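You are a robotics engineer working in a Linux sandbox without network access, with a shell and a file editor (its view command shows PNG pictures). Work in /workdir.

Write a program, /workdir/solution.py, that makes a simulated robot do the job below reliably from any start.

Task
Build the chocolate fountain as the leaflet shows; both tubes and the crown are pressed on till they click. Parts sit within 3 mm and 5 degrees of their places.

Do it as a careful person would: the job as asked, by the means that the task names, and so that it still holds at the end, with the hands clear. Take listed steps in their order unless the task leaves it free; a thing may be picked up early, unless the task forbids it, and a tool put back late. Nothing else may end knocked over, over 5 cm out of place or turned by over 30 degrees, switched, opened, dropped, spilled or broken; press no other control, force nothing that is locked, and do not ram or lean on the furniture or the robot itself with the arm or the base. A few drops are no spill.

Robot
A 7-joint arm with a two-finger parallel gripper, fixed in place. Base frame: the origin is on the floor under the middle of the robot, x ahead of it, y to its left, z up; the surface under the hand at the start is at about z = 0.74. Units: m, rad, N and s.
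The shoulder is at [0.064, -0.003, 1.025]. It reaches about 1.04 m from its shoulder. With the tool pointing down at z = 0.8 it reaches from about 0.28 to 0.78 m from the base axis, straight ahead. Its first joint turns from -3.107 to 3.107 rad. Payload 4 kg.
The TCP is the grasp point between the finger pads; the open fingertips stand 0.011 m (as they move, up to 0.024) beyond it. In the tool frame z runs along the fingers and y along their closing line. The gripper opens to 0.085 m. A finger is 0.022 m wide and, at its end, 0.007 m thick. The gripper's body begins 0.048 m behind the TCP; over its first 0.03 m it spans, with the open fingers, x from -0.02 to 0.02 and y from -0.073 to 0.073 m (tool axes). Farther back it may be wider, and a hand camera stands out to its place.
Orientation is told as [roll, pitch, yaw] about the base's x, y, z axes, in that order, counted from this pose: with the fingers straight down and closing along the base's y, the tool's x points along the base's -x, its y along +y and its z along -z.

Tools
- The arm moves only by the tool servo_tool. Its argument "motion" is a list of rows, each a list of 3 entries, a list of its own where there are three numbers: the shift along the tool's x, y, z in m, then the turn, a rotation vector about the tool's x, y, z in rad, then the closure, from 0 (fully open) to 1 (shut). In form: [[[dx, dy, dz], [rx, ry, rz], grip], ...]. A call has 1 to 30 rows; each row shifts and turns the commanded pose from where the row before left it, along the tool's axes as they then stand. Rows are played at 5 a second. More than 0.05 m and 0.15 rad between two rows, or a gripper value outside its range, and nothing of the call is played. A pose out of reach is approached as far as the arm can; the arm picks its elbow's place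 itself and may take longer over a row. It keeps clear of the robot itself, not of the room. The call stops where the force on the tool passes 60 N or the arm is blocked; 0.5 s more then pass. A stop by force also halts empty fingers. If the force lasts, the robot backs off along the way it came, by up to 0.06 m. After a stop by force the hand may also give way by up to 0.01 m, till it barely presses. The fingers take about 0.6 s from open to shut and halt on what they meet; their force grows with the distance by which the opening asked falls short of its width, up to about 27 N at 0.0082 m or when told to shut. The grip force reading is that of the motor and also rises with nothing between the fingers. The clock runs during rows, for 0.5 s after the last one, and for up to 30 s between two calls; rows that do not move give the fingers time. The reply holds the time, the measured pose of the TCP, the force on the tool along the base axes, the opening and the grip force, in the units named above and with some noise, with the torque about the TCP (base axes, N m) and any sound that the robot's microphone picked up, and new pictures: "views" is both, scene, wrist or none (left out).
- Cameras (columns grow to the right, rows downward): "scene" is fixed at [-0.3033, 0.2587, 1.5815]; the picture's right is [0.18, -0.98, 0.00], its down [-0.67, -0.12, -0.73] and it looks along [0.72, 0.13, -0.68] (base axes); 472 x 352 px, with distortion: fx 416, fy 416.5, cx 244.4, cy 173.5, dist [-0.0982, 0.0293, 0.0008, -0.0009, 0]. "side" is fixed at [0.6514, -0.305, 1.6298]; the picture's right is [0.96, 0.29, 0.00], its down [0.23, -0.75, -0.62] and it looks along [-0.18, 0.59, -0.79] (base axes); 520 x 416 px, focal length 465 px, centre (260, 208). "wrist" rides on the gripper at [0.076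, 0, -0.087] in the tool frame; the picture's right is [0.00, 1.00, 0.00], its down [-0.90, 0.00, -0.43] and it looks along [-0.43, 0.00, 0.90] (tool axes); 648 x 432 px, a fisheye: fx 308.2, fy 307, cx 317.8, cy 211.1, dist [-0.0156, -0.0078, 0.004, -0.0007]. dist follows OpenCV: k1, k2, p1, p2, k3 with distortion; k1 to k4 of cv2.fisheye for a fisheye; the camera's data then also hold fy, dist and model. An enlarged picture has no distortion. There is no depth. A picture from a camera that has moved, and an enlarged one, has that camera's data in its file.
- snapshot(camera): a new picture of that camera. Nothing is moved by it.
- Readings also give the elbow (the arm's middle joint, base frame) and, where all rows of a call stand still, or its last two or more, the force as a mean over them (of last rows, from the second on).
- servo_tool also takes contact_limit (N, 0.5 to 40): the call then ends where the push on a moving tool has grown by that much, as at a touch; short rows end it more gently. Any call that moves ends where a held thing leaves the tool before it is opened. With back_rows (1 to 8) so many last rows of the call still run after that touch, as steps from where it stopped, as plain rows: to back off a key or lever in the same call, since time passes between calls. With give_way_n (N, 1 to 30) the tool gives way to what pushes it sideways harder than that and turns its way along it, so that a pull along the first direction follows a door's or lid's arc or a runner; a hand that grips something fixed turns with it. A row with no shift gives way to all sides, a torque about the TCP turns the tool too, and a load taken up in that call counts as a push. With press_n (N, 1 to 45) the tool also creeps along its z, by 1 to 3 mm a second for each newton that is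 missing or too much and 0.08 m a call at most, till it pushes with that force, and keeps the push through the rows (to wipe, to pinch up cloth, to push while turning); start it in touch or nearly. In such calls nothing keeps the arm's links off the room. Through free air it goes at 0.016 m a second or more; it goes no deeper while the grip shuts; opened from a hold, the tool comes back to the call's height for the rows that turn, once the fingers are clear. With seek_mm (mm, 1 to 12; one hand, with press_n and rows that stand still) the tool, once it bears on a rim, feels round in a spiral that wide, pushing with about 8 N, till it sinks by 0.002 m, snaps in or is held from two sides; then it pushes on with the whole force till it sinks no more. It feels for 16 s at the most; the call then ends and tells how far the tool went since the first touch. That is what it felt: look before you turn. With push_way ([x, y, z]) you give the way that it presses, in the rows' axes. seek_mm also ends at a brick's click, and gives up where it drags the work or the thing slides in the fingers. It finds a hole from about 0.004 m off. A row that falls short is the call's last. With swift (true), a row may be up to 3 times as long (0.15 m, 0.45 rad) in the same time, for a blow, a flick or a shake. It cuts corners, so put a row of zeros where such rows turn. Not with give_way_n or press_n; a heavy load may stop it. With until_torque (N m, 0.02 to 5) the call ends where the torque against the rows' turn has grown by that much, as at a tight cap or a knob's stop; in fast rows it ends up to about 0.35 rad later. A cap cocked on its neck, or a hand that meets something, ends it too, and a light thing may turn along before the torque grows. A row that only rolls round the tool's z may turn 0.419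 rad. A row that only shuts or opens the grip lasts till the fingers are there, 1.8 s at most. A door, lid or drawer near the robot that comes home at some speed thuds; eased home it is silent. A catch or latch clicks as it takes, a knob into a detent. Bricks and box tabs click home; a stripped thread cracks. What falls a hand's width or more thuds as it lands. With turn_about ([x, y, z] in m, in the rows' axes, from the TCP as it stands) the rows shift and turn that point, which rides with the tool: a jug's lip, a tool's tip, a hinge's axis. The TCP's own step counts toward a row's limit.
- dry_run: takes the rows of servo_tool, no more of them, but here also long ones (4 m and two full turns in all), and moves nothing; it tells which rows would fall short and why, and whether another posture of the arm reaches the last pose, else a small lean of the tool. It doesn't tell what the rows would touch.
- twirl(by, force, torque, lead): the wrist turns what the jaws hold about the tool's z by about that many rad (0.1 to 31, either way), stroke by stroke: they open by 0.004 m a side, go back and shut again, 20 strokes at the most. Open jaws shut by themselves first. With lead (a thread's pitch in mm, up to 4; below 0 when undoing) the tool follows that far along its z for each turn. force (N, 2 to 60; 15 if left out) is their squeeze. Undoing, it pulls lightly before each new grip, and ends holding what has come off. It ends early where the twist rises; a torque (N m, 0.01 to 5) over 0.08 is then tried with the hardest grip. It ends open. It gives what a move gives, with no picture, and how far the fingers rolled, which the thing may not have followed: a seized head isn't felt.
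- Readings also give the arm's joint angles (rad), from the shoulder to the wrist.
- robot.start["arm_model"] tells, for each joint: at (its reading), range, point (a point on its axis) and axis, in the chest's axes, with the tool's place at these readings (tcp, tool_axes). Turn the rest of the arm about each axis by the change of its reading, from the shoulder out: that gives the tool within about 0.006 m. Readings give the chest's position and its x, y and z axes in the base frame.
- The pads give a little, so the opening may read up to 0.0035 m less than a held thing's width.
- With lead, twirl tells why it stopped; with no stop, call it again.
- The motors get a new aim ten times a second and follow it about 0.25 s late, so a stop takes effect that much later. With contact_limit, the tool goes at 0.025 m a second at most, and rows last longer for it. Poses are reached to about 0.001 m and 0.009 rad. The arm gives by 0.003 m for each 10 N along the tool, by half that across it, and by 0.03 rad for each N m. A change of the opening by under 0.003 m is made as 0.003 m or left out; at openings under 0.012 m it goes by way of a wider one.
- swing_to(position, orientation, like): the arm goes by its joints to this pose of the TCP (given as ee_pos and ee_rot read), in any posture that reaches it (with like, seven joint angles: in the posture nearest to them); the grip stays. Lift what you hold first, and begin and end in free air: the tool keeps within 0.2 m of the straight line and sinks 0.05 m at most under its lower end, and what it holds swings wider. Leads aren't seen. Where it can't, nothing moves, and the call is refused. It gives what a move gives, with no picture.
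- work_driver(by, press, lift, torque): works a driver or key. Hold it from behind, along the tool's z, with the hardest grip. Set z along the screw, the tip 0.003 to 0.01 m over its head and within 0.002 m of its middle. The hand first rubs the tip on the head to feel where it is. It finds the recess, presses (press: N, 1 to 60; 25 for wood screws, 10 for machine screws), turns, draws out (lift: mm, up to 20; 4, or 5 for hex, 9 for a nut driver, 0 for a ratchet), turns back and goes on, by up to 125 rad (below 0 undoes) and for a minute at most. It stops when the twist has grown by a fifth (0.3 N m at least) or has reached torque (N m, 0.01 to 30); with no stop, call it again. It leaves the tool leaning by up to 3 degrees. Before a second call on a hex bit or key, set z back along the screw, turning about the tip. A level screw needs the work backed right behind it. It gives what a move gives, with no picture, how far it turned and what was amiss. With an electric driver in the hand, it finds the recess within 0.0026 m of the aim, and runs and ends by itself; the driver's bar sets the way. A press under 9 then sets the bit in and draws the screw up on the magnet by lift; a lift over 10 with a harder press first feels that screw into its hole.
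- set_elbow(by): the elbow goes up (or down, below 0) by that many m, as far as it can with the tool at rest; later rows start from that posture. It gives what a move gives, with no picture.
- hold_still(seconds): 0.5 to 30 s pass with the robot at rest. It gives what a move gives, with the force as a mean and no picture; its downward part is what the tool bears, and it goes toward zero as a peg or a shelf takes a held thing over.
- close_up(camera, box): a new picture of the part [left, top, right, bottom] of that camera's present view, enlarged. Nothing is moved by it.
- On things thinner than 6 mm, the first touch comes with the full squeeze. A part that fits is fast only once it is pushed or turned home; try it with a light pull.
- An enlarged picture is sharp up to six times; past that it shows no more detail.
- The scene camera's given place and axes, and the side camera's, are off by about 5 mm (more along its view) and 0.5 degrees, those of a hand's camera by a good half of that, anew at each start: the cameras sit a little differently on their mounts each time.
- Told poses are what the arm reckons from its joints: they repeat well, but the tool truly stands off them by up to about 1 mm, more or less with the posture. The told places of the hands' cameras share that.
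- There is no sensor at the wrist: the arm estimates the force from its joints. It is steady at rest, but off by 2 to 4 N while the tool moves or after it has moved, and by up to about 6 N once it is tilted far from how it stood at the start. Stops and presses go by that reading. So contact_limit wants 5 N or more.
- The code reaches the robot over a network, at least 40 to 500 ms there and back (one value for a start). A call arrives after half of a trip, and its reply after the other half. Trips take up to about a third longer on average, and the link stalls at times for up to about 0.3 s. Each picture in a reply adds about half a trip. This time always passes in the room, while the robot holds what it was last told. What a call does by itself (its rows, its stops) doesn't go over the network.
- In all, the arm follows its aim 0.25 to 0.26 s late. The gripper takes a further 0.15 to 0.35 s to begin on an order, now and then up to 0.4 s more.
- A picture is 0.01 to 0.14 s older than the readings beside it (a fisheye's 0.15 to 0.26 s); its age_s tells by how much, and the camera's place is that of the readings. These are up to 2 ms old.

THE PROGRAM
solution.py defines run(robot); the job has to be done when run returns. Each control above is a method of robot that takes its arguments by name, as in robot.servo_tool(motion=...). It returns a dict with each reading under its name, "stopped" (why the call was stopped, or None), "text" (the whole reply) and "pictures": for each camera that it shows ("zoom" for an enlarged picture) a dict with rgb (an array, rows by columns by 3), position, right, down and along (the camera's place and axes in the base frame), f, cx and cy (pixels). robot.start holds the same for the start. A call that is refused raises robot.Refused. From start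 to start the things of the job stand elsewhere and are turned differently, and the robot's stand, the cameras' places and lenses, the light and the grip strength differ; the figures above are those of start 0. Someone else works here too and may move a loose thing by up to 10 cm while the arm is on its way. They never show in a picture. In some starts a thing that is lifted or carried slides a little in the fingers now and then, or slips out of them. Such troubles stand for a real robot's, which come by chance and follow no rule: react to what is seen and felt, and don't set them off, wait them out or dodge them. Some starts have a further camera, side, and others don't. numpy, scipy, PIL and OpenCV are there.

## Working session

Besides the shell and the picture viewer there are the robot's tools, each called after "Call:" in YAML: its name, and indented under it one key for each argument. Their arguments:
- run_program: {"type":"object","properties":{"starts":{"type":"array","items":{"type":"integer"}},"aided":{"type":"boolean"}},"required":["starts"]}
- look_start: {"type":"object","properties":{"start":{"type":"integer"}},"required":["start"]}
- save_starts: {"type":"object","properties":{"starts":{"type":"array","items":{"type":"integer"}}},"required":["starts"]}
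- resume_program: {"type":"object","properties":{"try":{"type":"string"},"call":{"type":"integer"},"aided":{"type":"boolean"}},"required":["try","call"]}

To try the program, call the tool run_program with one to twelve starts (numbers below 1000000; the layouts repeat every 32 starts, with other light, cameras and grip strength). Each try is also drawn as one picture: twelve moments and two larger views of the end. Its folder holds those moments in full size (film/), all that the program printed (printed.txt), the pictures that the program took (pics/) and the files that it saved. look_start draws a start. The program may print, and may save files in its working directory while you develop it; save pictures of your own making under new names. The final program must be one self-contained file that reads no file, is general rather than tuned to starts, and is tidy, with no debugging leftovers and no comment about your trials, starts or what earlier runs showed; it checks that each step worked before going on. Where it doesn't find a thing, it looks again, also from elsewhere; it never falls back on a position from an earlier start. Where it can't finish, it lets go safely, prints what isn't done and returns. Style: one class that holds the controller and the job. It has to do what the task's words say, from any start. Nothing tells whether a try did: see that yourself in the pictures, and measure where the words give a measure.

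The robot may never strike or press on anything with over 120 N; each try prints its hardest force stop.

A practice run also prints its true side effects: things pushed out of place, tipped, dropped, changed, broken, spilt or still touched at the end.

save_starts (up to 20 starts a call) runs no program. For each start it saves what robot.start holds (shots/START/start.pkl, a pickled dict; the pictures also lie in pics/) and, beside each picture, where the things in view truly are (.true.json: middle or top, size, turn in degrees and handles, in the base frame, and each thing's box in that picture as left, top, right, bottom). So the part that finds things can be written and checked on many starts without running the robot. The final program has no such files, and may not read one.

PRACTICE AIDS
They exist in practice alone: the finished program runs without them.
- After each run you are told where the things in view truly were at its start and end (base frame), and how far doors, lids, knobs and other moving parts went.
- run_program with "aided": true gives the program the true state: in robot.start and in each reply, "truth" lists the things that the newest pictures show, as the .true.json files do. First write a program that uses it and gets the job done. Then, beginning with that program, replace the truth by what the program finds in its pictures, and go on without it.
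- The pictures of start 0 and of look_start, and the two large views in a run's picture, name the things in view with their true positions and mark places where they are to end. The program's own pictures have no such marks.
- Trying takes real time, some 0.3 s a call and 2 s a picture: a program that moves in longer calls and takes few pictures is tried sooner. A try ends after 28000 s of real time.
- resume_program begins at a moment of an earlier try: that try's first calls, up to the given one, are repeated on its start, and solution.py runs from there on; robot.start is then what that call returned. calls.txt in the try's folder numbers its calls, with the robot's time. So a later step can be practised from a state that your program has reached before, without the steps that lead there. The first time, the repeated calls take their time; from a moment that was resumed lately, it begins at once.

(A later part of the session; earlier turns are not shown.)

Call:
run_program:
  starts: [96,97,98,99,100,101,102,103,104,105,106,107]
  aided: true

```text
start 96: the program ran to its end; ended at 34 s after 33 calls; force stops 0; side effects: none; picture: runs/010_start96/film.png
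truly, at the start (base frame, m): fountain base middle [0.451, 0.368, 0.789], turned -146.0 degrees; steel basin middle [0.285, 0.488, 0.754], turned -47.0 degrees; white auger middle [0.133, 0.604, 0.814], turned -13.0 degrees; large tier middle [0.605, 0.227, 0.757], turned -29.0 degrees; medium tier middle [0.828, 0.217, 0.756], turned -12.0 degrees; small tier middle [0.385, 0.201, 0.754], turned -90.0 degrees; long tube middle [0.438, 0.103, 0.789], turned -34.0 degrees; stepped tube middle [0.691, 0.06, 0.76], turned -63.0 degrees; steel crown middle [0.234, 0.328, 0.752], turned 97.0 degrees; auger stand middle [0.133, 0.604, 0.752], turned -13.0 degrees
truly, at the end (base frame, m): fountain base middle [0.451, 0.368, 0.789], turned -146.0 degrees; steel basin middle [0.285, 0.488, 0.754], turned -47.0 degrees; white auger middle [0.133, 0.604, 0.814], turned -13.0 degrees; large tier middle [0.605, 0.227, 0.757], turned -29.0 degrees; medium tier middle [0.828, 0.217, 0.756], turned -12.0 degrees; small tier middle [0.385, 0.201, 0.754], turned -90.0 degrees; long tube middle [0.438, 0.103, 0.789], turned -34.0 degrees; stepped tube middle [0.691, 0.06, 0.76], turned -63.0 degrees; steel crown middle [0.234, 0.328, 0.752], turned 97.0 degrees; fountain leaflet middle [0.506, 0.703, 0.873], turned -36.0 degrees
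342, -0.051, 1.171, 0.016, 1.625, 1.614] t 1.2
swing [0.1475 0.421  1.13  ] -> [0.147, 0.4213, 1.1301] roterr 0.0014 None [1.286, -0.061, -0.07, 1.763, -0.009, 0.951, 0.01] t 6.6
zoom [328. 120. 457. 249.] 4.46 times; it has an f, cx and cy of its own
zoom [225.  64. 342. 181.] 4.75 times; it has an f, cx and cy of its own
zoom [354. 258. 410. 314.] 7.84 times; it has an f, cx and cy of its own
swing [0.3731 0.2947 1.13  ] -> [0.3736, 0.2945, 1.1301] roterr 0.0027 None [0.738, -0.065, -0.01, 1.768, -0.005, 0.948, 0.012] t 9.6
zoom [255. 109. 382. 236.] 4.83 times; it has an f, cx and cy of its own
zoom [330. 241. 401. 312.] 7.84 times; it has an f, cx and cy of its own
swing [0.4855 0.0618 1.13  ] -> [0.4855, 0.0612, 1.1302] roterr 0.0034 None [0.244, -0.066, 0.101, 1.768, 0.003, 0.953, 0.0] t 12.4
zoom [182. 106. 279. 203.] 5.68 times; it has an f, cx and cy of its own
zoom [226.   6. 298.  78.] 5.73 times; it has an f, cx and cy of its own
zoom [241. 223. 333. 316.] 6.45 times; it has an f, cx and cy of its own
zoom [305.  84. 371. 150.] 7.84 times; it has an f, cx and cy of its own
move [0.451 0.368 1.04 ] -> [0.4509, 0.3687, 1.0389] roterr 0.0033 [0.2, 0.1, 1.1] None [0.691, 0.571, -0.12, 1.105, 0.068, 1.471, -1.045] t 15.6
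move [0.451 0.368 0.91 ] -> [0.4517, 0.3676, 0.9103] roterr 0.0061 [1.5, 0.4, -0.2] None [0.819, 0.654, 0.117, 1.375, -0.077, 1.121, -1.936] t 17.8
zoom [194.  65. 443. 313.] 2.23 times; it has an f, cx and cy of its own
move [0.451 0.368 0.91 ] -> [0.4505, 0.3683, 0.9105] roterr 0.0054 [-0.3, 1.0, -0.5] None [0.545, 0.682, -0.372, 1.377, 0.258, 1.124, -0.197] t 21.6
zoom [196.  67. 443. 315.] 2.26 times; it has an f, cx and cy of its own
move [0.451 0.368 0.91 ] -> [0.4502, 0.3679, 0.9097] roterr 0.0086 [-0.7, 1.2, -0.5] None [0.304, 0.817, -0.871, 1.365, 0.625, 1.239, 1.543] t 25.4
zoom [192.  68. 440. 316.] 2.25 times; it has an f, cx and cy of its own
move [0.451 0.368 1.02 ] -> [0.4508, 0.3684, 1.0212] roterr 0.0032 [0.0, 0.9, -0.5] None [0.377, 0.686, -0.782, 1.136, 0.464, 1.491, 1.18] t 27.2
zoom [235.  69. 400. 234.] 3.52 times; it has an f, cx and cy of its own
move [0.451 0.368 1.02 ] -> [0.4516, 0.3685, 1.0194] roterr 0.0073 [-0.9, 0.9, -1.1] None [0.613, 0.585, -0.265, 1.161, 0.148, 1.408, -0.85] t 31.6
move [0.451 0.368 1.02 ] -> [0.4508, 0.3683, 1.0192] roterr 0.0050 [0.3, 0.9, -0.2] None [0.707, 0.576, -0.087, 1.154, 0.047, 1.419, -1.534] t 33.4
zoom [234.  66. 400. 232.] 3.49 times; it has an f, cx and cy of its own

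start 97: the program ran to its end; ended at 37 s after 33 calls; force stops 0; side effects: none; picture: runs/010_start97/film.png
truly, at the start (base frame, m): fountain base middle [0.502, 0.332, 0.789], turned -45.0 degrees; steel basin middle [0.366, 0.498, 0.754], turned -42.0 degrees; white auger middle [0.193, 0.455, 0.814], turned -33.0 degrees; large tier middle [0.705, 0.266, 0.757], turned 127.0 degrees; medium tier middle [0.725, 0.01, 0.756], turned -86.0 degrees; small tier middle [0.629, 0.407, 0.754], turned 130.0 degrees; long tube middle [0.506, 0.165, 0.76], turned -135.0 degrees; stepped tube middle [0.61, 0.144, 0.76], turned 86.0 degrees; steel crown middle [0.281, 0.354, 0.752], turned 180.0 degrees
truly, at the end (base frame, m): fountain base middle [0.502, 0.332, 0.789], turned -45.0 degrees; steel basin middle [0.366, 0.498, 0.754], turned -42.0 degrees; white auger middle [0.193, 0.455, 0.814], turned -33.0 degrees; large tier middle [0.705, 0.266, 0.757], turned 127.0 degrees; medium tier middle [0.725, 0.01, 0.756], turned -86.0 degrees; small tier middle [0.629, 0.407, 0.754], turned 130.0 degrees; long tube middle [0.506, 0.165, 0.76], turned -135.0 degrees; stepped tube middle [0.61, 0.144, 0.76], turned 86.0 degrees; steel crown middle [0.281, 0.354, 0.752], turned 180.0 degrees; auger stand middle [0.193, 0.455, 0.752], turned -33.0 degrees; fountain leaflet middle [0.567, 0.722, 0.873], turned -45.0 degrees
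 0.38, -1.126, 1.332, 0.342, 1.632, 2.667] t 1.0
swing [0.1935 0.4087 1.13  ] -> [0.1935, 0.4087, 1.1306] roterr 0.0030 None [1.066, -0.061, -0.171, 1.763, -0.017, 0.948, 0.021] t 9.3
zoom [336.  94. 461. 219.] 4.42 times; it has an f, cx and cy of its own
zoom [244. 150. 368. 274.] 5.03 times; it has an f, cx and cy of its own
zoom [350. 227. 407. 284.] 7.84 times; it has an f, cx and cy of its own
swing [0.4038 0.2582 1.13  ] -> [0.4038, 0.2582, 1.1301] roterr 0.0044 None [0.749, -0.07, 0.103, 1.773, 0.007, 0.944, -0.005] t 11.8
zoom [254.  98. 380. 224.] 4.82 times; it has an f, cx and cy of its own
zoom [372.  54. 462. 144.] 5.31 times; it has an f, cx and cy of its own
zoom [294.  51. 359. 116.] 7.84 times; it has an f, cx and cy of its own
zoom [360. 182. 444. 267.] 6.94 times; it has an f, cx and cy of its own
swing [0.4898 0.0143 1.13  ] -> [0.49, 0.0136, 1.1301] roterr 0.0052 None [0.101, -0.065, 0.073, 1.766, -0.003, 0.955, 0.009] t 14.9
zoom [283.  59. 365. 141.] 6.67 times; it has an f, cx and cy of its own
zoom [206. 130. 273. 197.] 7.84 times; it has an f, cx and cy of its own
move [0.502 0.332 1.04 ] -> [0.5027, 0.3324, 1.0394] roterr 0.0036 [-0.4, -0.6, 1.1] None [0.531, 0.623, -0.234, 1.025, 0.14, 1.51, -1.087] t 18.3
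move [0.502 0.332 0.91 ] -> [0.5021, 0.3327, 0.9101] roterr 0.0038 [0.8, -1.2, 1.9] None [0.649, 0.684, 0.012, 1.316, -0.009, 1.136, -1.99] t 21.3
zoom [193.  64. 442. 313.] 2.23 times; it has an f, cx and cy of its own
move [0.502 0.332 0.91 ] -> [0.502, 0.3322, 0.9098] roterr 0.0016 [-1.5, -0.5, 0.7] None [0.377, 0.749, -0.506, 1.299, 0.363, 1.185, -0.262] t 25.0
zoom [192.  63. 441. 312.] 2.23 times; it has an f, cx and cy of its own
move [0.502 0.332 0.91 ] -> [0.5024, 0.3324, 0.9098] roterr 0.0055 [-0.8, -1.9, 1.0] None [0.192, 0.888, -0.96, 1.288, 0.719, 1.318, 1.51] t 28.8
zoom [194.  63. 443. 312.] 2.23 times; it has an f, cx and cy of its own
move [0.502 0.332 1.02 ] -> [0.5012, 0.3323, 1.0199] roterr 0.0075 [0.2, -1.4, -0.3] None [0.255, 0.759, -0.902, 1.068, 0.574, 1.55, 1.126] t 30.6
zoom [236.  65. 402. 231.] 3.48 times; it has an f, cx and cy of its own
move [0.502 0.332 1.02 ] -> [0.5019, 0.3316, 1.02] roterr 0.0059 [1.0, -1.8, 0.6] None [0.45, 0.641, -0.382, 1.082, 0.22, 1.456, -0.892] t 34.8
move [0.502 0.332 1.02 ] -> [0.5027, 0.3331, 1.0202] roterr 0.0042 [-1.1, 0.9, 1.0] None [0.531, 0.623, -0.227, 1.084, 0.134, 1.443, -1.587] t 36.5
zoom [236.  68. 401. 233.] 3.52 times; it has an f, cx and cy of its own

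start 98: the program ran to its end; ended at 46 s after 33 calls; force stops 0; side effects: none; picture: runs/010_start98/film.png
truly, at the start (base frame, m): fountain base middle [0.423, 0.504, 0.789], turned -137.0 degrees; steel basin middle [0.186, 0.596, 0.754], turned -51.0 degrees; white auger middle [0.074, 0.744, 0.814], turned -50.0 degrees; large tier middle [0.554, 0.375, 0.757], turned 72.0 degrees; medium tier middle [0.707, 0.259, 0.756], turned -166.0 degrees; small tier middle [0.432, 0.198, 0.754], turned 33.0 degrees; long tube middle [0.246, 0.415, 0.76], turned 0.0 degrees; stepped tube middle [0.34, 0.335, 0.76], turned 79.0 degrees; steel crown middle [0.121, 0.419, 0.752], turned -134.0 degrees
truly, at the end (base frame, m): fountain base middle [0.423, 0.504, 0.789], turned -137.0 degrees; steel basin middle [0.186, 0.596, 0.754], turned -51.0 degrees; white auger middle [0.074, 0.744, 0.814], turned -50.0 degrees; large tier middle [0.554, 0.375, 0.757], turned 72.0 degrees; medium tier middle [0.707, 0.259, 0.756], turned -166.0 degrees; small tier middle [0.432, 0.198, 0.754], turned 33.0 degrees; long tube middle [0.246, 0.415, 0.76], turned 0.0 degrees; stepped tube middle [0.34, 0.335, 0.76], turned 79.0 degrees; steel crown middle [0.121, 0.419, 0.752], turned -134.0 degrees
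, 0.258, -0.527, 1.326, 0.129, 1.59, 2.52] t 0.9
swing [0.0657 0.43   1.13  ] -> [0.0656, 0.4299, 1.1302] roterr 0.0059 None [1.436, -0.063, -0.108, 1.766, -0.016, 0.948, 0.024] t 9.1
zoom [327.  78. 452. 203.] 4.42 times; it has an f, cx and cy of its own
zoom [270.   0. 373.  96.] 4.67 times; it has an f, cx and cy of its own
zoom [324. 219. 381. 277.] 7.84 times; it has an f, cx and cy of its own
swing [0.3113 0.3489 1.13  ] -> [0.3118, 0.3485, 1.1298] roterr 0.0061 None [0.913, -0.066, -0.023, 1.773, -0.009, 0.942, 0.017] t 13.3
zoom [258.  58. 379. 179.] 4.66 times; it has an f, cx and cy of its own
zoom [378.  98. 473. 192.] 5.42 times; it has an f, cx and cy of its own
zoom [217. 189. 303. 275.] 7.08 times; it has an f, cx and cy of its own
zoom [303. 204. 373. 274.] 7.84 times; it has an f, cx and cy of its own
swing [0.466  0.1417 1.13  ] -> [0.466, 0.1413, 1.1295] roterr 0.0043 None [0.414, -0.065, 0.077, 1.766, 0.005, 0.953, -0.003] t 17.8
zoom [260.  43. 339. 123.] 6.43 times; it has an f, cx and cy of its own
zoom [241. 212. 314. 284.] 7.84 times; it has an f, cx and cy of its own
move [0.423 0.504 1.04 ] -> [0.4236, 0.5039, 1.042] roterr 0.0048 [-0.2, -0.3, 0.4] None [0.887, 0.833, -0.199, 0.613, 0.15, 1.7, -1.058] t 22.6
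move [0.423 0.504 0.91 ] -> [0.4226, 0.5036, 0.9084] roterr 0.0051 [-0.2, -1.7, -0.3] None [0.949, 0.855, 0.007, 0.981, 0.0, 1.307, -1.997] t 25.0
zoom [191.  66. 440. 315.] 2.24 times; it has an f, cx and cy of its own
move [0.423 0.504 0.91 ] -> [0.422, 0.504, 0.9095] roterr 0.0054 [-1.8, 0.7, 1.0] None [0.766, 0.897, -0.442, 0.97, 0.349, 1.337, -0.187] t 30.2
zoom [195.  62. 445. 312.] 2.21 times; it has an f, cx and cy of its own
move [0.423 0.504 0.91 ] -> [0.4239, 0.5045, 0.9096] roterr 0.0028 [-0.1, -0.6, 0.5] None [0.641, 0.99, -0.834, 0.955, 0.677, 1.429, 1.649] t 35.2
zoom [193.  64. 443. 313.] 2.22 times; it has an f, cx and cy of its own
move [0.423 0.504 1.02 ] -> [0.4222, 0.5034, 1.021] roterr 0.0089 [-0.2, -0.5, 1.8] None [0.728, 0.895, -0.744, 0.693, 0.56, 1.679, 1.262] t 37.8
zoom [236.  67. 401. 233.] 3.52 times; it has an f, cx and cy of its own
move [0.423 0.504 1.02 ] -> [0.424, 0.5043, 1.0179] roterr 0.0062 [-0.7, -0.3, -1.3] None [0.833, 0.855, -0.363, 0.672, 0.271, 1.651, -0.857] t 42.9
move [0.423 0.504 1.02 ] -> [0.423, 0.5039, 1.0208] roterr 0.0028 [0.5, -0.3, 2.3] None [0.862, 0.831, -0.258, 0.693, 0.188, 1.63, -1.58] t 44.9
zoom [234.  66. 400. 231.] 3.49 times; it has an f, cx and cy of its own

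start 99: the program ran to its end; ended at 40 s after 33 calls; force stops 0; side effects: none; picture: runs/010_start99/film.png
truly, at the start (base frame, m): fountain base middle [0.551, 0.435, 0.789], turned 44.0 degrees; steel basin middle [0.354, 0.537, 0.754], turned -57.0 degrees; white auger middle [0.113, 0.559, 0.814], turned -7.0 degrees; large tier middle [0.66, 0.306, 0.757], turned -32.0 degrees; medium tier middle [0.744, 0.163, 0.756], turned -4.0 degrees; small tier middle [0.433, 0.314, 0.754], turned -144.0 degrees; long tube middle [0.567, 0.156, 0.76], turned 154.0 degrees; stepped tube middle [0.679, 0.032, 0.76], turned 83.0 degrees; steel crown middle [0.303, 0.297, 0.752], turned 10.0 degrees; auger stand middle [0.113, 0.559, 0.752], turned -7.0 degrees
truly, at the end (base frame, m): fountain base middle [0.551, 0.435, 0.789], turned 44.0 degrees; steel basin middle [0.354, 0.537, 0.754], turned -57.0 degrees; white auger middle [0.113, 0.559, 0.814], turned -7.0 degrees; large tier middle [0.66, 0.306, 0.757], turned -32.0 degrees; medium tier middle [0.744, 0.163, 0.756], turned -4.0 degrees; small tier middle [0.433, 0.314, 0.754], turned -144.0 degrees; long tube middle [0.567, 0.156, 0.76], turned 154.0 degrees; stepped tube middle [0.679, 0.032, 0.76], turned 83.0 degrees; steel crown middle [0.303, 0.297, 0.752], turned 10.0 degrees; fountain leaflet middle [0.489, 0.815, 0.873], turned -52.0 degrees
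 [1.112, 0.328, -0.056, 1.19, 0.017, 1.62, 1.979] t 1.2
swing [0.1601 0.4182 1.13  ] -> [0.1603, 0.4182, 1.13] roterr 0.0067 None [1.281, -0.063, -0.047, 1.768, -0.005, 0.948, 0.016] t 7.8
zoom [350.  84. 473. 207.] 4.28 times; it has an f, cx and cy of its own
zoom [202.  95. 321. 214.] 4.88 times; it has an f, cx and cy of its own
swing [0.3819 0.2851 1.13  ] -> [0.382, 0.2845, 1.1297] roterr 0.0065 None [0.754, -0.068, 0.033, 1.772, 0.0, 0.946, 0.0] t 11.0
zoom [257.  39. 376. 157.] 4.53 times; it has an f, cx and cy of its own
zoom [368.  65. 460. 157.] 5.43 times; it has an f, cx and cy of its own
zoom [288. 169. 361. 242.] 7.84 times; it has an f, cx and cy of its own
zoom [251. 245. 307. 301.] 7.84 times; it has an f, cx and cy of its own
swing [0.4872 0.049  1.13  ] -> [0.4871, 0.0487, 1.13] roterr 0.0006 None [0.08, -0.063, -0.026, 1.766, -0.007, 0.951, 0.01] t 14.9
zoom [229.  45. 308. 124.] 6.29 times; it has an f, cx and cy of its own
zoom [213. 141. 299. 227.] 7.00 times; it has an f, cx and cy of its own
zoom [307.  93. 374. 159.] 7.84 times; it has an f, cx and cy of its own
move [0.551 0.435 1.04 ] -> [0.5507, 0.435, 1.0395] roterr 0.0047 [-0.5, 0.3, 0.2] None [0.709, 1.025, -0.152, 0.209, 0.141, 1.908, -1.014] t 19.5
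move [0.551 0.435 0.91 ] -> [0.5512, 0.4346, 0.9099] roterr 0.0038 [-1.9, -0.2, 0.0] None [0.716, 0.963, -0.016, 0.754, 0.01, 1.426, -2.004] t 21.9
zoom [195.  66. 442. 313.] 2.26 times; it has an f, cx and cy of its own
move [0.551 0.435 0.91 ] -> [0.5512, 0.4352, 0.9102] roterr 0.0045 [0.0, 0.0, 0.3] None [0.604, 0.998, -0.389, 0.735, 0.328, 1.456, -0.138] t 26.2
zoom [191.  64. 439. 312.] 2.24 times; it has an f, cx and cy of its own
move [0.551 0.435 0.91 ] -> [0.5514, 0.4353, 0.9107] roterr 0.0075 [-0.5, -0.2, -0.3] None [0.506, 1.049, -0.738, 0.747, 0.623, 1.494, 1.747] t 30.5
zoom [193.  62. 442. 311.] 2.23 times; it has an f, cx and cy of its own
move [0.551 0.435 1.02 ] -> [0.5505, 0.4343, 1.0205] roterr 0.0068 [-1.6, 0.6, -0.6] None [0.625, 1.019, -0.637, 0.36, 0.55, 1.82, 1.375] t 32.8
zoom [235.  65. 401. 231.] 3.48 times; it has an f, cx and cy of its own
move [0.551 0.435 1.02 ] -> [0.5517, 0.4349, 1.02] roterr 0.0056 [-0.2, 0.2, 0.0] None [0.66, 1.018, -0.436, 0.325, 0.379, 1.829, -0.822] t 37.4
move [0.551 0.435 1.02 ] -> [0.5505, 0.435, 1.0199] roterr 0.0014 [-0.8, 0.2, 0.5] None [0.668, 0.998, -0.347, 0.356, 0.298, 1.805, -1.564] t 39.4
zoom [234.  68. 400. 234.] 3.50 times; it has an f, cx and cy of its own

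start 100: the program ran to its end; ended at 53 s after 33 calls; force stops 0; side effects: none; picture: runs/010_start100/film.png
truly, at the start (base frame, m): fountain base middle [0.408, 0.391, 0.789], turned -36.0 degrees; steel basin middle [0.259, 0.52, 0.754], turned -48.0 degrees; white auger middle [0.047, 0.572, 0.814], turned -32.0 degrees; large tier middle [0.616, 0.323, 0.757], turned -42.0 degrees; medium tier middle [0.783, 0.26, 0.756], turned -43.0 degrees; small tier middle [0.423, 0.172, 0.754], turned -147.0 degrees; long tube middle [0.318, 0.268, 0.76], turned 91.0 degrees; stepped tube middle [0.553, 0.06, 0.76], turned -174.0 degrees; steel crown middle [0.213, 0.364, 0.752], turned -146.0 degrees; auger stand middle [0.047, 0.572, 0.752], turned -32.0 degrees
truly, at the end (base frame, m): fountain base middle [0.408, 0.391, 0.789], turned -36.0 degrees; steel basin middle [0.259, 0.52, 0.754], turned -48.0 degrees; white auger middle [0.047, 0.572, 0.814], turned -32.0 degrees; large tier middle [0.616, 0.323, 0.757], turned -42.0 degrees; medium tier middle [0.783, 0.26, 0.756], turned -43.0 degrees; small tier middle [0.423, 0.172, 0.754], turned -147.0 degrees; long tube middle [0.318, 0.268, 0.76], turned 91.0 degrees; stepped tube middle [0.553, 0.06, 0.76], turned -174.0 degrees; steel crown middle [0.213, 0.364, 0.752], turned -146.0 degrees
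257, -0.037, 1.288, 0.01, 1.595, 1.957] t 1.3
swing [0.1099 0.4271 1.13  ] -> [0.1101, 0.427, 1.1301] roterr 0.0045 None [1.339, -0.063, -0.103, 1.765, -0.012, 0.949, 0.019] t 8.2
zoom [337. 110. 464. 237.] 4.41 times; it has an f, cx and cy of its own
zoom [203.  88. 321. 206.] 4.86 times; it has an f, cx and cy of its own
zoom [356. 243. 412. 299.] 7.84 times; it has an f, cx and cy of its own
swing [0.3459 0.3212 1.13  ] -> [0.3467, 0.3208, 1.1302] roterr 0.0030 None [0.853, -0.065, 0.019, 1.768, -0.007, 0.949, 0.012] t 14.0
zoom [253. 116. 381. 243.] 4.82 times; it has an f, cx and cy of its own
zoom [283. 234. 370. 321.] 6.91 times; it has an f, cx and cy of its own
swing [0.4784 0.0991 1.13  ] -> [0.4784, 0.0984, 1.1296] roterr 0.0057 None [0.297, -0.063, 0.065, 1.766, 0.003, 0.955, 0.002] t 19.1
zoom [161.  83. 254. 177.] 5.35 times; it has an f, cx and cy of its own
zoom [232.  15. 306.  90.] 5.85 times; it has an f, cx and cy of its own
zoom [229. 227. 300. 299.] 7.84 times; it has an f, cx and cy of its own
zoom [317. 165. 386. 235.] 7.84 times; it has an f, cx and cy of its own
move [0.408 0.391 1.04 ] -> [0.4086, 0.3915, 1.041] roterr 0.0087 [-0.8, 0.8, -2.5] None [0.705, 0.545, -0.26, 1.155, 0.143, 1.457, -1.105] t 25.6
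move [0.408 0.391 0.91 ] -> [0.4073, 0.3915, 0.9085] roterr 0.0070 [-0.5, 0.9, -0.5] None [0.831, 0.625, -0.014, 1.435, 0.002, 1.08, -1.997] t 28.2
zoom [192.  64. 442. 314.] 2.22 times; it has an f, cx and cy of its own
move [0.408 0.391 0.91 ] -> [0.4088, 0.3915, 0.9107] roterr 0.0083 [1.4, 0.9, -1.6] None [0.546, 0.686, -0.518, 1.421, 0.36, 1.126, -0.271] t 33.8
zoom [192.  64. 439. 312.] 2.25 times; it has an f, cx and cy of its own
move [0.408 0.391 0.91 ] -> [0.4071, 0.3901, 0.9103] roterr 0.0054 [0.9, 1.4, 0.2] None [0.323, 0.852, -1.018, 1.412, 0.728, 1.278, 1.45] t 39.3
zoom [197.  65. 445. 313.] 2.24 times; it has an f, cx and cy of its own
move [0.408 0.391 1.02 ] -> [0.4083, 0.3911, 1.0208] roterr 0.0055 [-1.2, 2.8, -3.2] None [0.382, 0.698, -0.941, 1.201, 0.55, 1.492, 1.103] t 42.7
zoom [235.  65. 401. 231.] 3.48 times; it has an f, cx and cy of its own
move [0.408 0.391 1.02 ] -> [0.408, 0.3913, 1.0204] roterr 0.0030 [0.9, 1.8, -1.1] None [0.607, 0.578, -0.431, 1.203, 0.234, 1.414, -0.922] t 48.8
move [0.408 0.391 1.02 ] -> [0.4078, 0.3914, 1.0195] roterr 0.0046 [0.3, 2.1, -0.8] None [0.703, 0.553, -0.248, 1.211, 0.127, 1.395, -1.595] t 51.2
zoom [234.  67. 400. 233.] 3.49 times; it has an f, cx and cy of its own

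start 101: the program ran to its end; ended at 36 s after 33 calls; force stops 0; side effects: none; picture: runs/010_start101/film.png
truly, at the start (base frame, m): fountain base middle [0.444, 0.351, 0.789], turned -44.0 degrees; steel basin middle [0.301, 0.494, 0.754], turned 50.0 degrees; white auger middle [0.15, 0.584, 0.814], turned -69.0 degrees; large tier middle [0.609, 0.231, 0.757], turned -159.0 degrees; medium tier middle [0.804, 0.135, 0.756], turned 98.0 degrees; small tier middle [0.419, 0.162, 0.754], turned 152.0 degrees; long tube middle [0.517, 0.092, 0.76], turned 70.0 degrees; stepped tube middle [0.545, 0.012, 0.76], turned -50.0 degrees; steel crown middle [0.336, 0.275, 0.752], turned -56.0 degrees
truly, at the end (base frame, m): fountain base middle [0.444, 0.351, 0.789], turned -44.0 degrees; steel basin middle [0.301, 0.494, 0.754], turned 50.0 degrees; white auger middle [0.15, 0.584, 0.814], turned -69.0 degrees; large tier middle [0.609, 0.231, 0.757], turned -159.0 degrees; medium tier middle [0.804, 0.135, 0.756], turned 98.0 degrees; small tier middle [0.419, 0.162, 0.754], turned 152.0 degrees; long tube middle [0.517, 0.092, 0.76], turned 70.0 degrees; stepped tube middle [0.545, 0.012, 0.76], turned -50.0 degrees; steel crown middle [0.336, 0.275, 0.752], turned -56.0 degrees; fountain leaflet middle [0.46, 0.713, 0.873], turned -55.0 degrees
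.55, 0.415, -1.21, 1.33, 0.389, 1.651, 2.546] t 1.2
swing [0.1536 0.4197 1.13  ] -> [0.1536, 0.4195, 1.1296] roterr 0.0056 None [1.229, -0.063, -0.112, 1.768, -0.01, 0.944, 0.014] t 9.4
zoom [331. 114. 459. 242.] 4.45 times; it has an f, cx and cy of its own
zoom [231.  74. 350. 192.] 4.85 times; it has an f, cx and cy of its own
swing [0.3774 0.2901 1.13  ] -> [0.3782, 0.2892, 1.1297] roterr 0.0047 None [0.735, -0.065, 0.005, 1.768, -0.009, 0.949, 0.01] t 11.8
zoom [254. 118. 382. 246.] 4.82 times; it has an f, cx and cy of its own
zoom [280. 238. 337. 295.] 7.84 times; it has an f, cx and cy of its own
swing [0.4864 0.0556 1.13  ] -> [0.4867, 0.0551, 1.13] roterr 0.0042 None [0.119, -0.061, -0.005, 1.763, -0.002, 0.955, 0.005] t 14.3
zoom [174. 104. 271. 201.] 5.56 times; it has an f, cx and cy of its own
zoom [259.  18. 334.  93.] 6.18 times; it has an f, cx and cy of its own
zoom [212. 237. 282. 307.] 7.84 times; it has an f, cx and cy of its own
zoom [253. 174. 341. 262.] 7.16 times; it has an f, cx and cy of its own
zoom [315. 172. 385. 242.] 7.84 times; it has an f, cx and cy of its own
move [0.444 0.351 1.04 ] -> [0.4437, 0.3508, 1.041] roterr 0.0065 [0.0, 0.9, 1.3] None [0.592, 0.532, -0.267, 1.18, 0.138, 1.443, -1.094] t 17.8
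move [0.444 0.351 0.91 ] -> [0.444, 0.3515, 0.91] roterr 0.0046 [-1.5, -0.9, 0.4] None [0.731, 0.62, -0.012, 1.442, 0.005, 1.082, -2.007] t 20.6
zoom [193.  62. 441. 311.] 2.24 times; it has an f, cx and cy of its own
move [0.444 0.351 0.91 ] -> [0.4441, 0.3518, 0.9094] roterr 0.0059 [-1.6, 0.6, -2.0] None [0.445, 0.681, -0.517, 1.433, 0.36, 1.121, -0.279] t 24.4
zoom [194.  65. 443. 314.] 2.23 times; it has an f, cx and cy of its own
move [0.444 0.351 0.91 ] -> [0.4441, 0.3509, 0.9096] roterr 0.0103 [-1.5, 1.3, 0.7] None [0.209, 0.85, -1.021, 1.424, 0.726, 1.269, 1.45] t 28.3
zoom [193.  66. 442. 315.] 2.24 times; it has an f, cx and cy of its own
move [0.444 0.351 1.02 ] -> [0.4429, 0.3521, 1.0199] roterr 0.0071 [-1.3, 0.3, 0.0] None [0.281, 0.693, -0.941, 1.211, 0.55, 1.491, 1.096] t 29.8
zoom [235.  67. 401. 233.] 3.49 times; it has an f, cx and cy of its own
move [0.444 0.351 1.02 ] -> [0.4449, 0.3509, 1.0203] roterr 0.0037 [-1.0, 1.9, -1.3] None [0.501, 0.567, -0.428, 1.218, 0.227, 1.403, -0.92] t 33.9
move [0.444 0.351 1.02 ] -> [0.4439, 0.3513, 1.0195] roterr 0.0057 [1.0, 0.6, 0.5] None [0.599, 0.539, -0.244, 1.232, 0.124, 1.381, -1.588] t 35.7
zoom [235.  65. 401. 231.] 3.48 times; it has an f, cx and cy of its own

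start 102: the program ran to its end; ended at 48 s after 33 calls; force stops 0; side effects: none; picture: runs/010_start102/film.png
truly, at the start (base frame, m): fountain base middle [0.417, 0.404, 0.789], turned -53.0 degrees; steel basin middle [0.25, 0.519, 0.754], turned -43.0 degrees; white auger middle [0.167, 0.647, 0.814], turned -25.0 degrees; large tier middle [0.616, 0.336, 0.757], turned 156.0 degrees; medium tier middle [0.714, 0.204, 0.756], turned -115.0 degrees; small tier middle [0.561, 0.118, 0.754], turned -151.0 degrees; long tube middle [0.44, 0.11, 0.76], turned -41.0 degrees; stepped tube middle [0.436, 0.236, 0.76], turned 39.0 degrees; steel crown middle [0.088, 0.58, 0.752], turned -82.0 degrees
truly, at the end (base frame, m): fountain base middle [0.417, 0.404, 0.789], turned -53.0 degrees; steel basin middle [0.25, 0.519, 0.754], turned -43.0 degrees; white auger middle [0.167, 0.647, 0.814], turned -25.0 degrees; large tier middle [0.616, 0.336, 0.757], turned 156.0 degrees; medium tier middle [0.714, 0.204, 0.756], turned -115.0 degrees; small tier middle [0.561, 0.118, 0.754], turned -151.0 degrees; long tube middle [0.44, 0.11, 0.76], turned -41.0 degrees; stepped tube middle [0.436, 0.236, 0.76], turned 39.0 degrees; steel crown middle [0.088, 0.58, 0.752], turned -82.0 degrees; fountain leaflet middle [0.33, 0.78, 0.873], turned -54.0 degrees; auger stand middle [0.167, 0.647, 0.752], turned -25.0 degrees
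.246, -0.014, 1.304, 0.005, 1.592, 2.342] t 1.4
swing [0.1084 0.4273 1.13  ] -> [0.1081, 0.4274, 1.13] roterr 0.0046 None [1.386, -0.061, -0.061, 1.763, -0.012, 0.951, 0.01] t 9.2
zoom [333. 110. 461. 238.] 4.41 times; it has an f, cx and cy of its own
zoom [283.  35. 396. 147.] 4.60 times; it has an f, cx and cy of its own
zoom [267. 121. 323. 177.] 7.84 times; it has an f, cx and cy of its own
swing [0.3447 0.3222 1.13  ] -> [0.3452, 0.3217, 1.1299] roterr 0.0018 None [0.902, -0.065, 0.056, 1.768, 0.005, 0.949, 0.0] t 13.8
zoom [253. 106. 380. 233.] 4.82 times; it has an f, cx and cy of its own
zoom [383.  83. 475. 175.] 5.38 times; it has an f, cx and cy of its own
zoom [361. 209. 429. 277.] 7.84 times; it has an f, cx and cy of its own
swing [0.4781 0.1006 1.13  ] -> [0.4787, 0.1003, 1.1298] roterr 0.0037 None [0.265, -0.061, 0.033, 1.763, -0.002, 0.955, 0.005] t 18.3
zoom [250.  51. 330. 131.] 6.53 times; it has an f, cx and cy of its own
zoom [282. 152. 355. 224.] 7.84 times; it has an f, cx and cy of its own
zoom [262. 220. 349. 307.] 7.05 times; it has an f, cx and cy of its own
move [0.417 0.404 1.04 ] -> [0.4168, 0.4041, 1.0413] roterr 0.0031 [0.5, 0.2, -0.3] None [0.717, 0.583, -0.253, 1.091, 0.141, 1.484, -1.096] t 23.7
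move [0.417 0.404 0.91 ] -> [0.4165, 0.4032, 0.9096] roterr 0.0031 [0.0, -0.4, 0.9] None [0.841, 0.656, -0.003, 1.374, 0.0, 1.112, -1.995] t 26.1
zoom [194.  65. 443. 314.] 2.23 times; it has an f, cx and cy of its own
move [0.417 0.404 0.91 ] -> [0.4168, 0.4052, 0.9091] roterr 0.0021 [-0.9, 1.0, 0.8] None [0.571, 0.721, -0.504, 1.354, 0.354, 1.157, -0.265] t 31.6
zoom [193.  65. 442. 314.] 2.23 times; it has an f, cx and cy of its own
move [0.417 0.404 0.91 ] -> [0.4171, 0.4038, 0.9112] roterr 0.0035 [-0.5, -0.5, -1.0] None [0.361, 0.871, -0.991, 1.346, 0.728, 1.302, 1.48] t 36.5
zoom [195.  62. 443. 310.] 2.24 times; it has an f, cx and cy of its own
move [0.417 0.404 1.02 ] -> [0.4172, 0.4039, 1.0195] roterr 0.0105 [-0.9, 0.3, 0.5] None [0.428, 0.731, -0.909, 1.126, 0.555, 1.525, 1.115] t 39.2
zoom [236.  65. 402. 231.] 3.48 times; it has an f, cx and cy of its own
move [0.417 0.404 1.02 ] -> [0.4173, 0.4045, 1.0191] roterr 0.0059 [-1.0, 0.2, 0.3] None [0.63, 0.611, -0.415, 1.143, 0.236, 1.428, -0.908] t 44.4
move [0.417 0.404 1.02 ] -> [0.4168, 0.4041, 1.0202] roterr 0.0053 [-0.7, 0.5, 0.5] None [0.724, 0.585, -0.23, 1.152, 0.127, 1.414, -1.592] t 46.5
zoom [236.  68. 401. 233.] 3.52 times; it has an f, cx and cy of its own

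start 103: the program ran to its end; ended at 43 s after 33 calls; force stops 0; side effects: none; picture: runs/010_start103/film.png
truly, at the start (base frame, m): fountain base middle [0.311, 0.323, 0.789], turned -43.0 degrees; steel basin middle [0.26, 0.577, 0.754], turned -116.0 degrees; white auger middle [0.06, 0.627, 0.814], turned -70.0 degrees; large tier middle [0.563, 0.306, 0.757], turned 63.0 degrees; medium tier middle [0.688, 0.199, 0.756], turned -36.0 degrees; small tier middle [0.356, 0.165, 0.754], turned 110.0 degrees; long tube middle [0.437, 0.078, 0.76], turned -9.0 degrees; stepped tube middle [0.54, 0.038, 0.76], turned 61.0 degrees; steel crown middle [0.456, 0.388, 0.752], turned 32.0 degrees; auger stand middle [0.06, 0.627, 0.752], turned -70.0 degrees
truly, at the end (base frame, m): fountain base middle [0.311, 0.323, 0.789], turned -43.0 degrees; steel basin middle [0.26, 0.577, 0.754], turned -116.0 degrees; white auger middle [0.06, 0.627, 0.814], turned -70.0 degrees; large tier middle [0.563, 0.306, 0.757], turned 63.0 degrees; medium tier middle [0.688, 0.199, 0.756], turned -36.0 degrees; small tier middle [0.356, 0.165, 0.754], turned 110.0 degrees; long tube middle [0.437, 0.078, 0.76], turned -9.0 degrees; stepped tube middle [0.54, 0.038, 0.76], turned 61.0 degrees; steel crown middle [0.456, 0.388, 0.752], turned 32.0 degrees
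-0.293, 1.447, 0.04, 1.557, 1.588] t 1.7
swing [0.0814 0.4295 1.13  ] -> [0.0816, 0.4288, 1.1297] roterr 0.0021 None [1.473, -0.063, -0.042, 1.766, -0.003, 0.951, 0.005] t 8.8
zoom [358.  86. 480. 208.] 4.24 times; it has an f, cx and cy of its own
zoom [239.  51. 355. 167.] 4.68 times; it has an f, cx and cy of its own
swing [0.3238 0.3395 1.13  ] -> [0.3239, 0.3394, 1.1301] roterr 0.0042 None [0.962, -0.065, 0.056, 1.766, -0.003, 0.953, 0.007] t 12.4
zoom [255. 192. 383. 320.] 4.76 times; it has an f, cx and cy of its own
zoom [337. 139. 393. 195.] 7.84 times; it has an f, cx and cy of its own
swing [0.4709 0.1268 1.13  ] -> [0.4709, 0.1269, 1.1299] roterr 0.0064 None [0.312, -0.061, 0.017, 1.763, -0.005, 0.956, 0.009] t 16.1
zoom [183. 105. 280. 202.] 5.70 times; it has an f, cx and cy of its own
zoom [275.  61. 357. 143.] 6.71 times; it has an f, cx and cy of its own
zoom [240. 264. 310. 334.] 7.84 times; it has an f, cx and cy of its own
zoom [298. 226. 385. 313.] 6.94 times; it has an f, cx and cy of its own
zoom [350. 180. 419. 249.] 7.84 times; it has an f, cx and cy of its own
move [0.311 0.323 1.04 ] -> [0.312, 0.3233, 1.0394] roterr 0.0055 [1.3, -2.2, -0.6] None [0.637, 0.278, -0.356, 1.574, 0.101, 1.306, -1.096] t 20.7
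move [0.311 0.323 0.91 ] -> [0.3112, 0.323, 0.9105] roterr 0.0103 [0.5, 0.2, -2.3] None [0.815, 0.398, -0.129, 1.838, 0.068, 0.908, -2.073] t 23.8
zoom [193.  64. 441. 312.] 2.24 times; it has an f, cx and cy of its own
move [0.311 0.323 0.91 ] -> [0.3108, 0.3231, 0.9096] roterr 0.0063 [-0.5, -0.4, -0.3] None [0.463, 0.478, -0.63, 1.822, 0.344, 0.953, -0.328] t 28.1
zoom [195.  63. 444. 312.] 2.23 times; it has an f, cx and cy of its own
move [0.311 0.323 0.91 ] -> [0.3118, 0.3228, 0.9105] roterr 0.0052 [0.4, -0.3, -2.3] None [0.171, 0.702, -1.173, 1.813, 0.714, 1.129, 1.316] t 32.4
zoom [193.  65. 442. 314.] 2.23 times; it has an f, cx and cy of its own
move [0.311 0.323 1.02 ] -> [0.3103, 0.3233, 1.0189] roterr 0.0070 [0.0, -0.4, 0.0] None [0.155, 0.496, -1.15, 1.611, 0.466, 1.337, 1.044] t 35.3
zoom [235.  68. 401. 234.] 3.50 times; it has an f, cx and cy of its own
move [0.311 0.323 1.02 ] -> [0.3104, 0.3228, 1.0207] roterr 0.0075 [1.1, -0.7, -0.3] None [0.483, 0.323, -0.572, 1.611, 0.18, 1.264, -0.934] t 40.2
move [0.311 0.323 1.02 ] -> [0.3108, 0.3233, 1.0199] roterr 0.0031 [0.3, -1.7, 0.6] None [0.595, 0.3, -0.414, 1.618, 0.124, 1.253, -1.621] t 42.1
zoom [234.  65. 401. 231.] 3.46 times; it has an f, cx and cy of its own

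start 104: the program ran to its end; ended at 37 s after 33 calls; force stops 0; side effects: none; picture: runs/010_start104/film.png
truly, at the start (base frame, m): fountain base middle [0.38, 0.355, 0.789], turned -37.0 degrees; steel basin middle [0.275, 0.523, 0.754], turned -43.0 degrees; white auger middle [0.036, 0.528, 0.814], turned -76.0 degrees; large tier middle [0.512, 0.24, 0.757], turned -135.0 degrees; medium tier middle [0.694, 0.27, 0.756], turned 158.0 degrees; small tier middle [0.423, 0.08, 0.754], turned 124.0 degrees; long tube middle [0.343, 0.165, 0.76], turned -37.0 degrees; stepped tube middle [0.61, 0.133, 0.76], turned 125.0 degrees; steel crown middle [0.209, 0.34, 0.752], turned 143.0 degrees; auger stand middle [0.036, 0.528, 0.752], turned -76.0 degrees
truly, at the end (base frame, m): fountain base middle [0.38, 0.355, 0.789], turned -37.0 degrees; steel basin middle [0.275, 0.523, 0.754], turned -43.0 degrees; white auger middle [0.036, 0.528, 0.814], turned -76.0 degrees; large tier middle [0.512, 0.24, 0.757], turned -135.0 degrees; medium tier middle [0.694, 0.27, 0.756], turned 158.0 degrees; small tier middle [0.423, 0.08, 0.754], turned 124.0 degrees; long tube middle [0.343, 0.165, 0.76], turned -37.0 degrees; stepped tube middle [0.61, 0.133, 0.76], turned 125.0 degrees; steel crown middle [0.209, 0.34, 0.752], turned 143.0 degrees
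-0.024, 1.274, 0.005, 1.597, 2.107] t 1.0
swing [0.1126 0.4268 1.13  ] -> [0.1129, 0.4263, 1.1306] roterr 0.0040 None [1.293, -0.065, -0.136, 1.766, -0.024, 0.948, 0.028] t 7.9
zoom [345. 107. 471. 233.] 4.35 times; it has an f, cx and cy of its own
zoom [196. 118. 316. 238.] 4.91 times; it has an f, cx and cy of its own
zoom [355. 257. 411. 313.] 7.84 times; it has an f, cx and cy of its own
swing [0.3479 0.3194 1.13  ] -> [0.3483, 0.3194, 1.1299] roterr 0.0066 None [0.81, -0.065, -0.016, 1.768, -0.016, 0.948, 0.023] t 11.1
zoom [253. 145. 383. 274.] 4.83 times; it has an f, cx and cy of its own
swing [0.479  0.0965 1.13  ] -> [0.4786, 0.0963, 1.1299] roterr 0.0047 None [0.333, -0.07, 0.106, 1.773, 0.005, 0.948, 0.0] t 13.9
zoom [185. 151. 286. 251.] 5.77 times; it has an f, cx and cy of its own
zoom [208.  56. 287. 135.] 6.33 times; it has an f, cx and cy of its own
zoom [283. 241. 355. 314.] 7.84 times; it has an f, cx and cy of its own
zoom [216. 271. 299. 354.] 6.38 times; it has an f, cx and cy of its own
zoom [279. 122. 348. 191.] 7.84 times; it has an f, cx and cy of its own
move [0.38  0.355 1.04 ] -> [0.3806, 0.3554, 1.0392] roterr 0.0034 [-0.1, -0.9, 0.7] None [0.737, 0.424, -0.154, 1.344, 0.066, 1.379, -1.054] t 17.7
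move [0.38  0.355 0.91 ] -> [0.3801, 0.3542, 0.9097] roterr 0.0053 [-0.6, 0.0, -0.2] None [0.881, 0.531, 0.077, 1.607, -0.049, 1.011, -1.955] t 20.0
zoom [192.  67. 441. 316.] 2.24 times; it has an f, cx and cy of its own
move [0.38  0.355 0.91 ] -> [0.3795, 0.3551, 0.9099] roterr 0.0041 [0.1, 0.3, -1.0] None [0.552, 0.576, -0.447, 1.597, 0.281, 1.031, -0.239] t 24.1
zoom [192.  62. 441. 312.] 2.23 times; it has an f, cx and cy of its own
move [0.38  0.355 0.91 ] -> [0.3798, 0.3549, 0.91] roterr 0.0040 [0.2, -1.8, 1.6] None [0.276, 0.735, -0.96, 1.588, 0.641, 1.159, 1.461] t 28.2
zoom [195.  64. 444. 312.] 2.23 times; it has an f, cx and cy of its own
move [0.38  0.355 1.02 ] -> [0.3797, 0.3554, 1.0203] roterr 0.0046 [0.4, 0.7, 0.8] None [0.311, 0.585, -0.918, 1.374, 0.461, 1.408, 1.112] t 30.2
zoom [237.  65. 403. 231.] 3.49 times; it has an f, cx and cy of its own
move [0.38  0.355 1.02 ] -> [0.3797, 0.3557, 1.0198] roterr 0.0033 [-0.1, -0.9, -1.4] None [0.611, 0.452, -0.353, 1.389, 0.154, 1.326, -0.881] t 34.7
move [0.38  0.355 1.02 ] -> [0.3801, 0.3549, 1.0203] roterr 0.0072 [-0.7, -1.9, -0.1] None [0.723, 0.435, -0.18, 1.393, 0.082, 1.323, -1.562] t 36.6
zoom [234.  69. 400. 235.] 3.50 times; it has an f, cx and cy of its own

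start 105: the program ran to its end; ended at 35 s after 33 calls; force stops 0; side effects: none; picture: runs/010_start105/film.png
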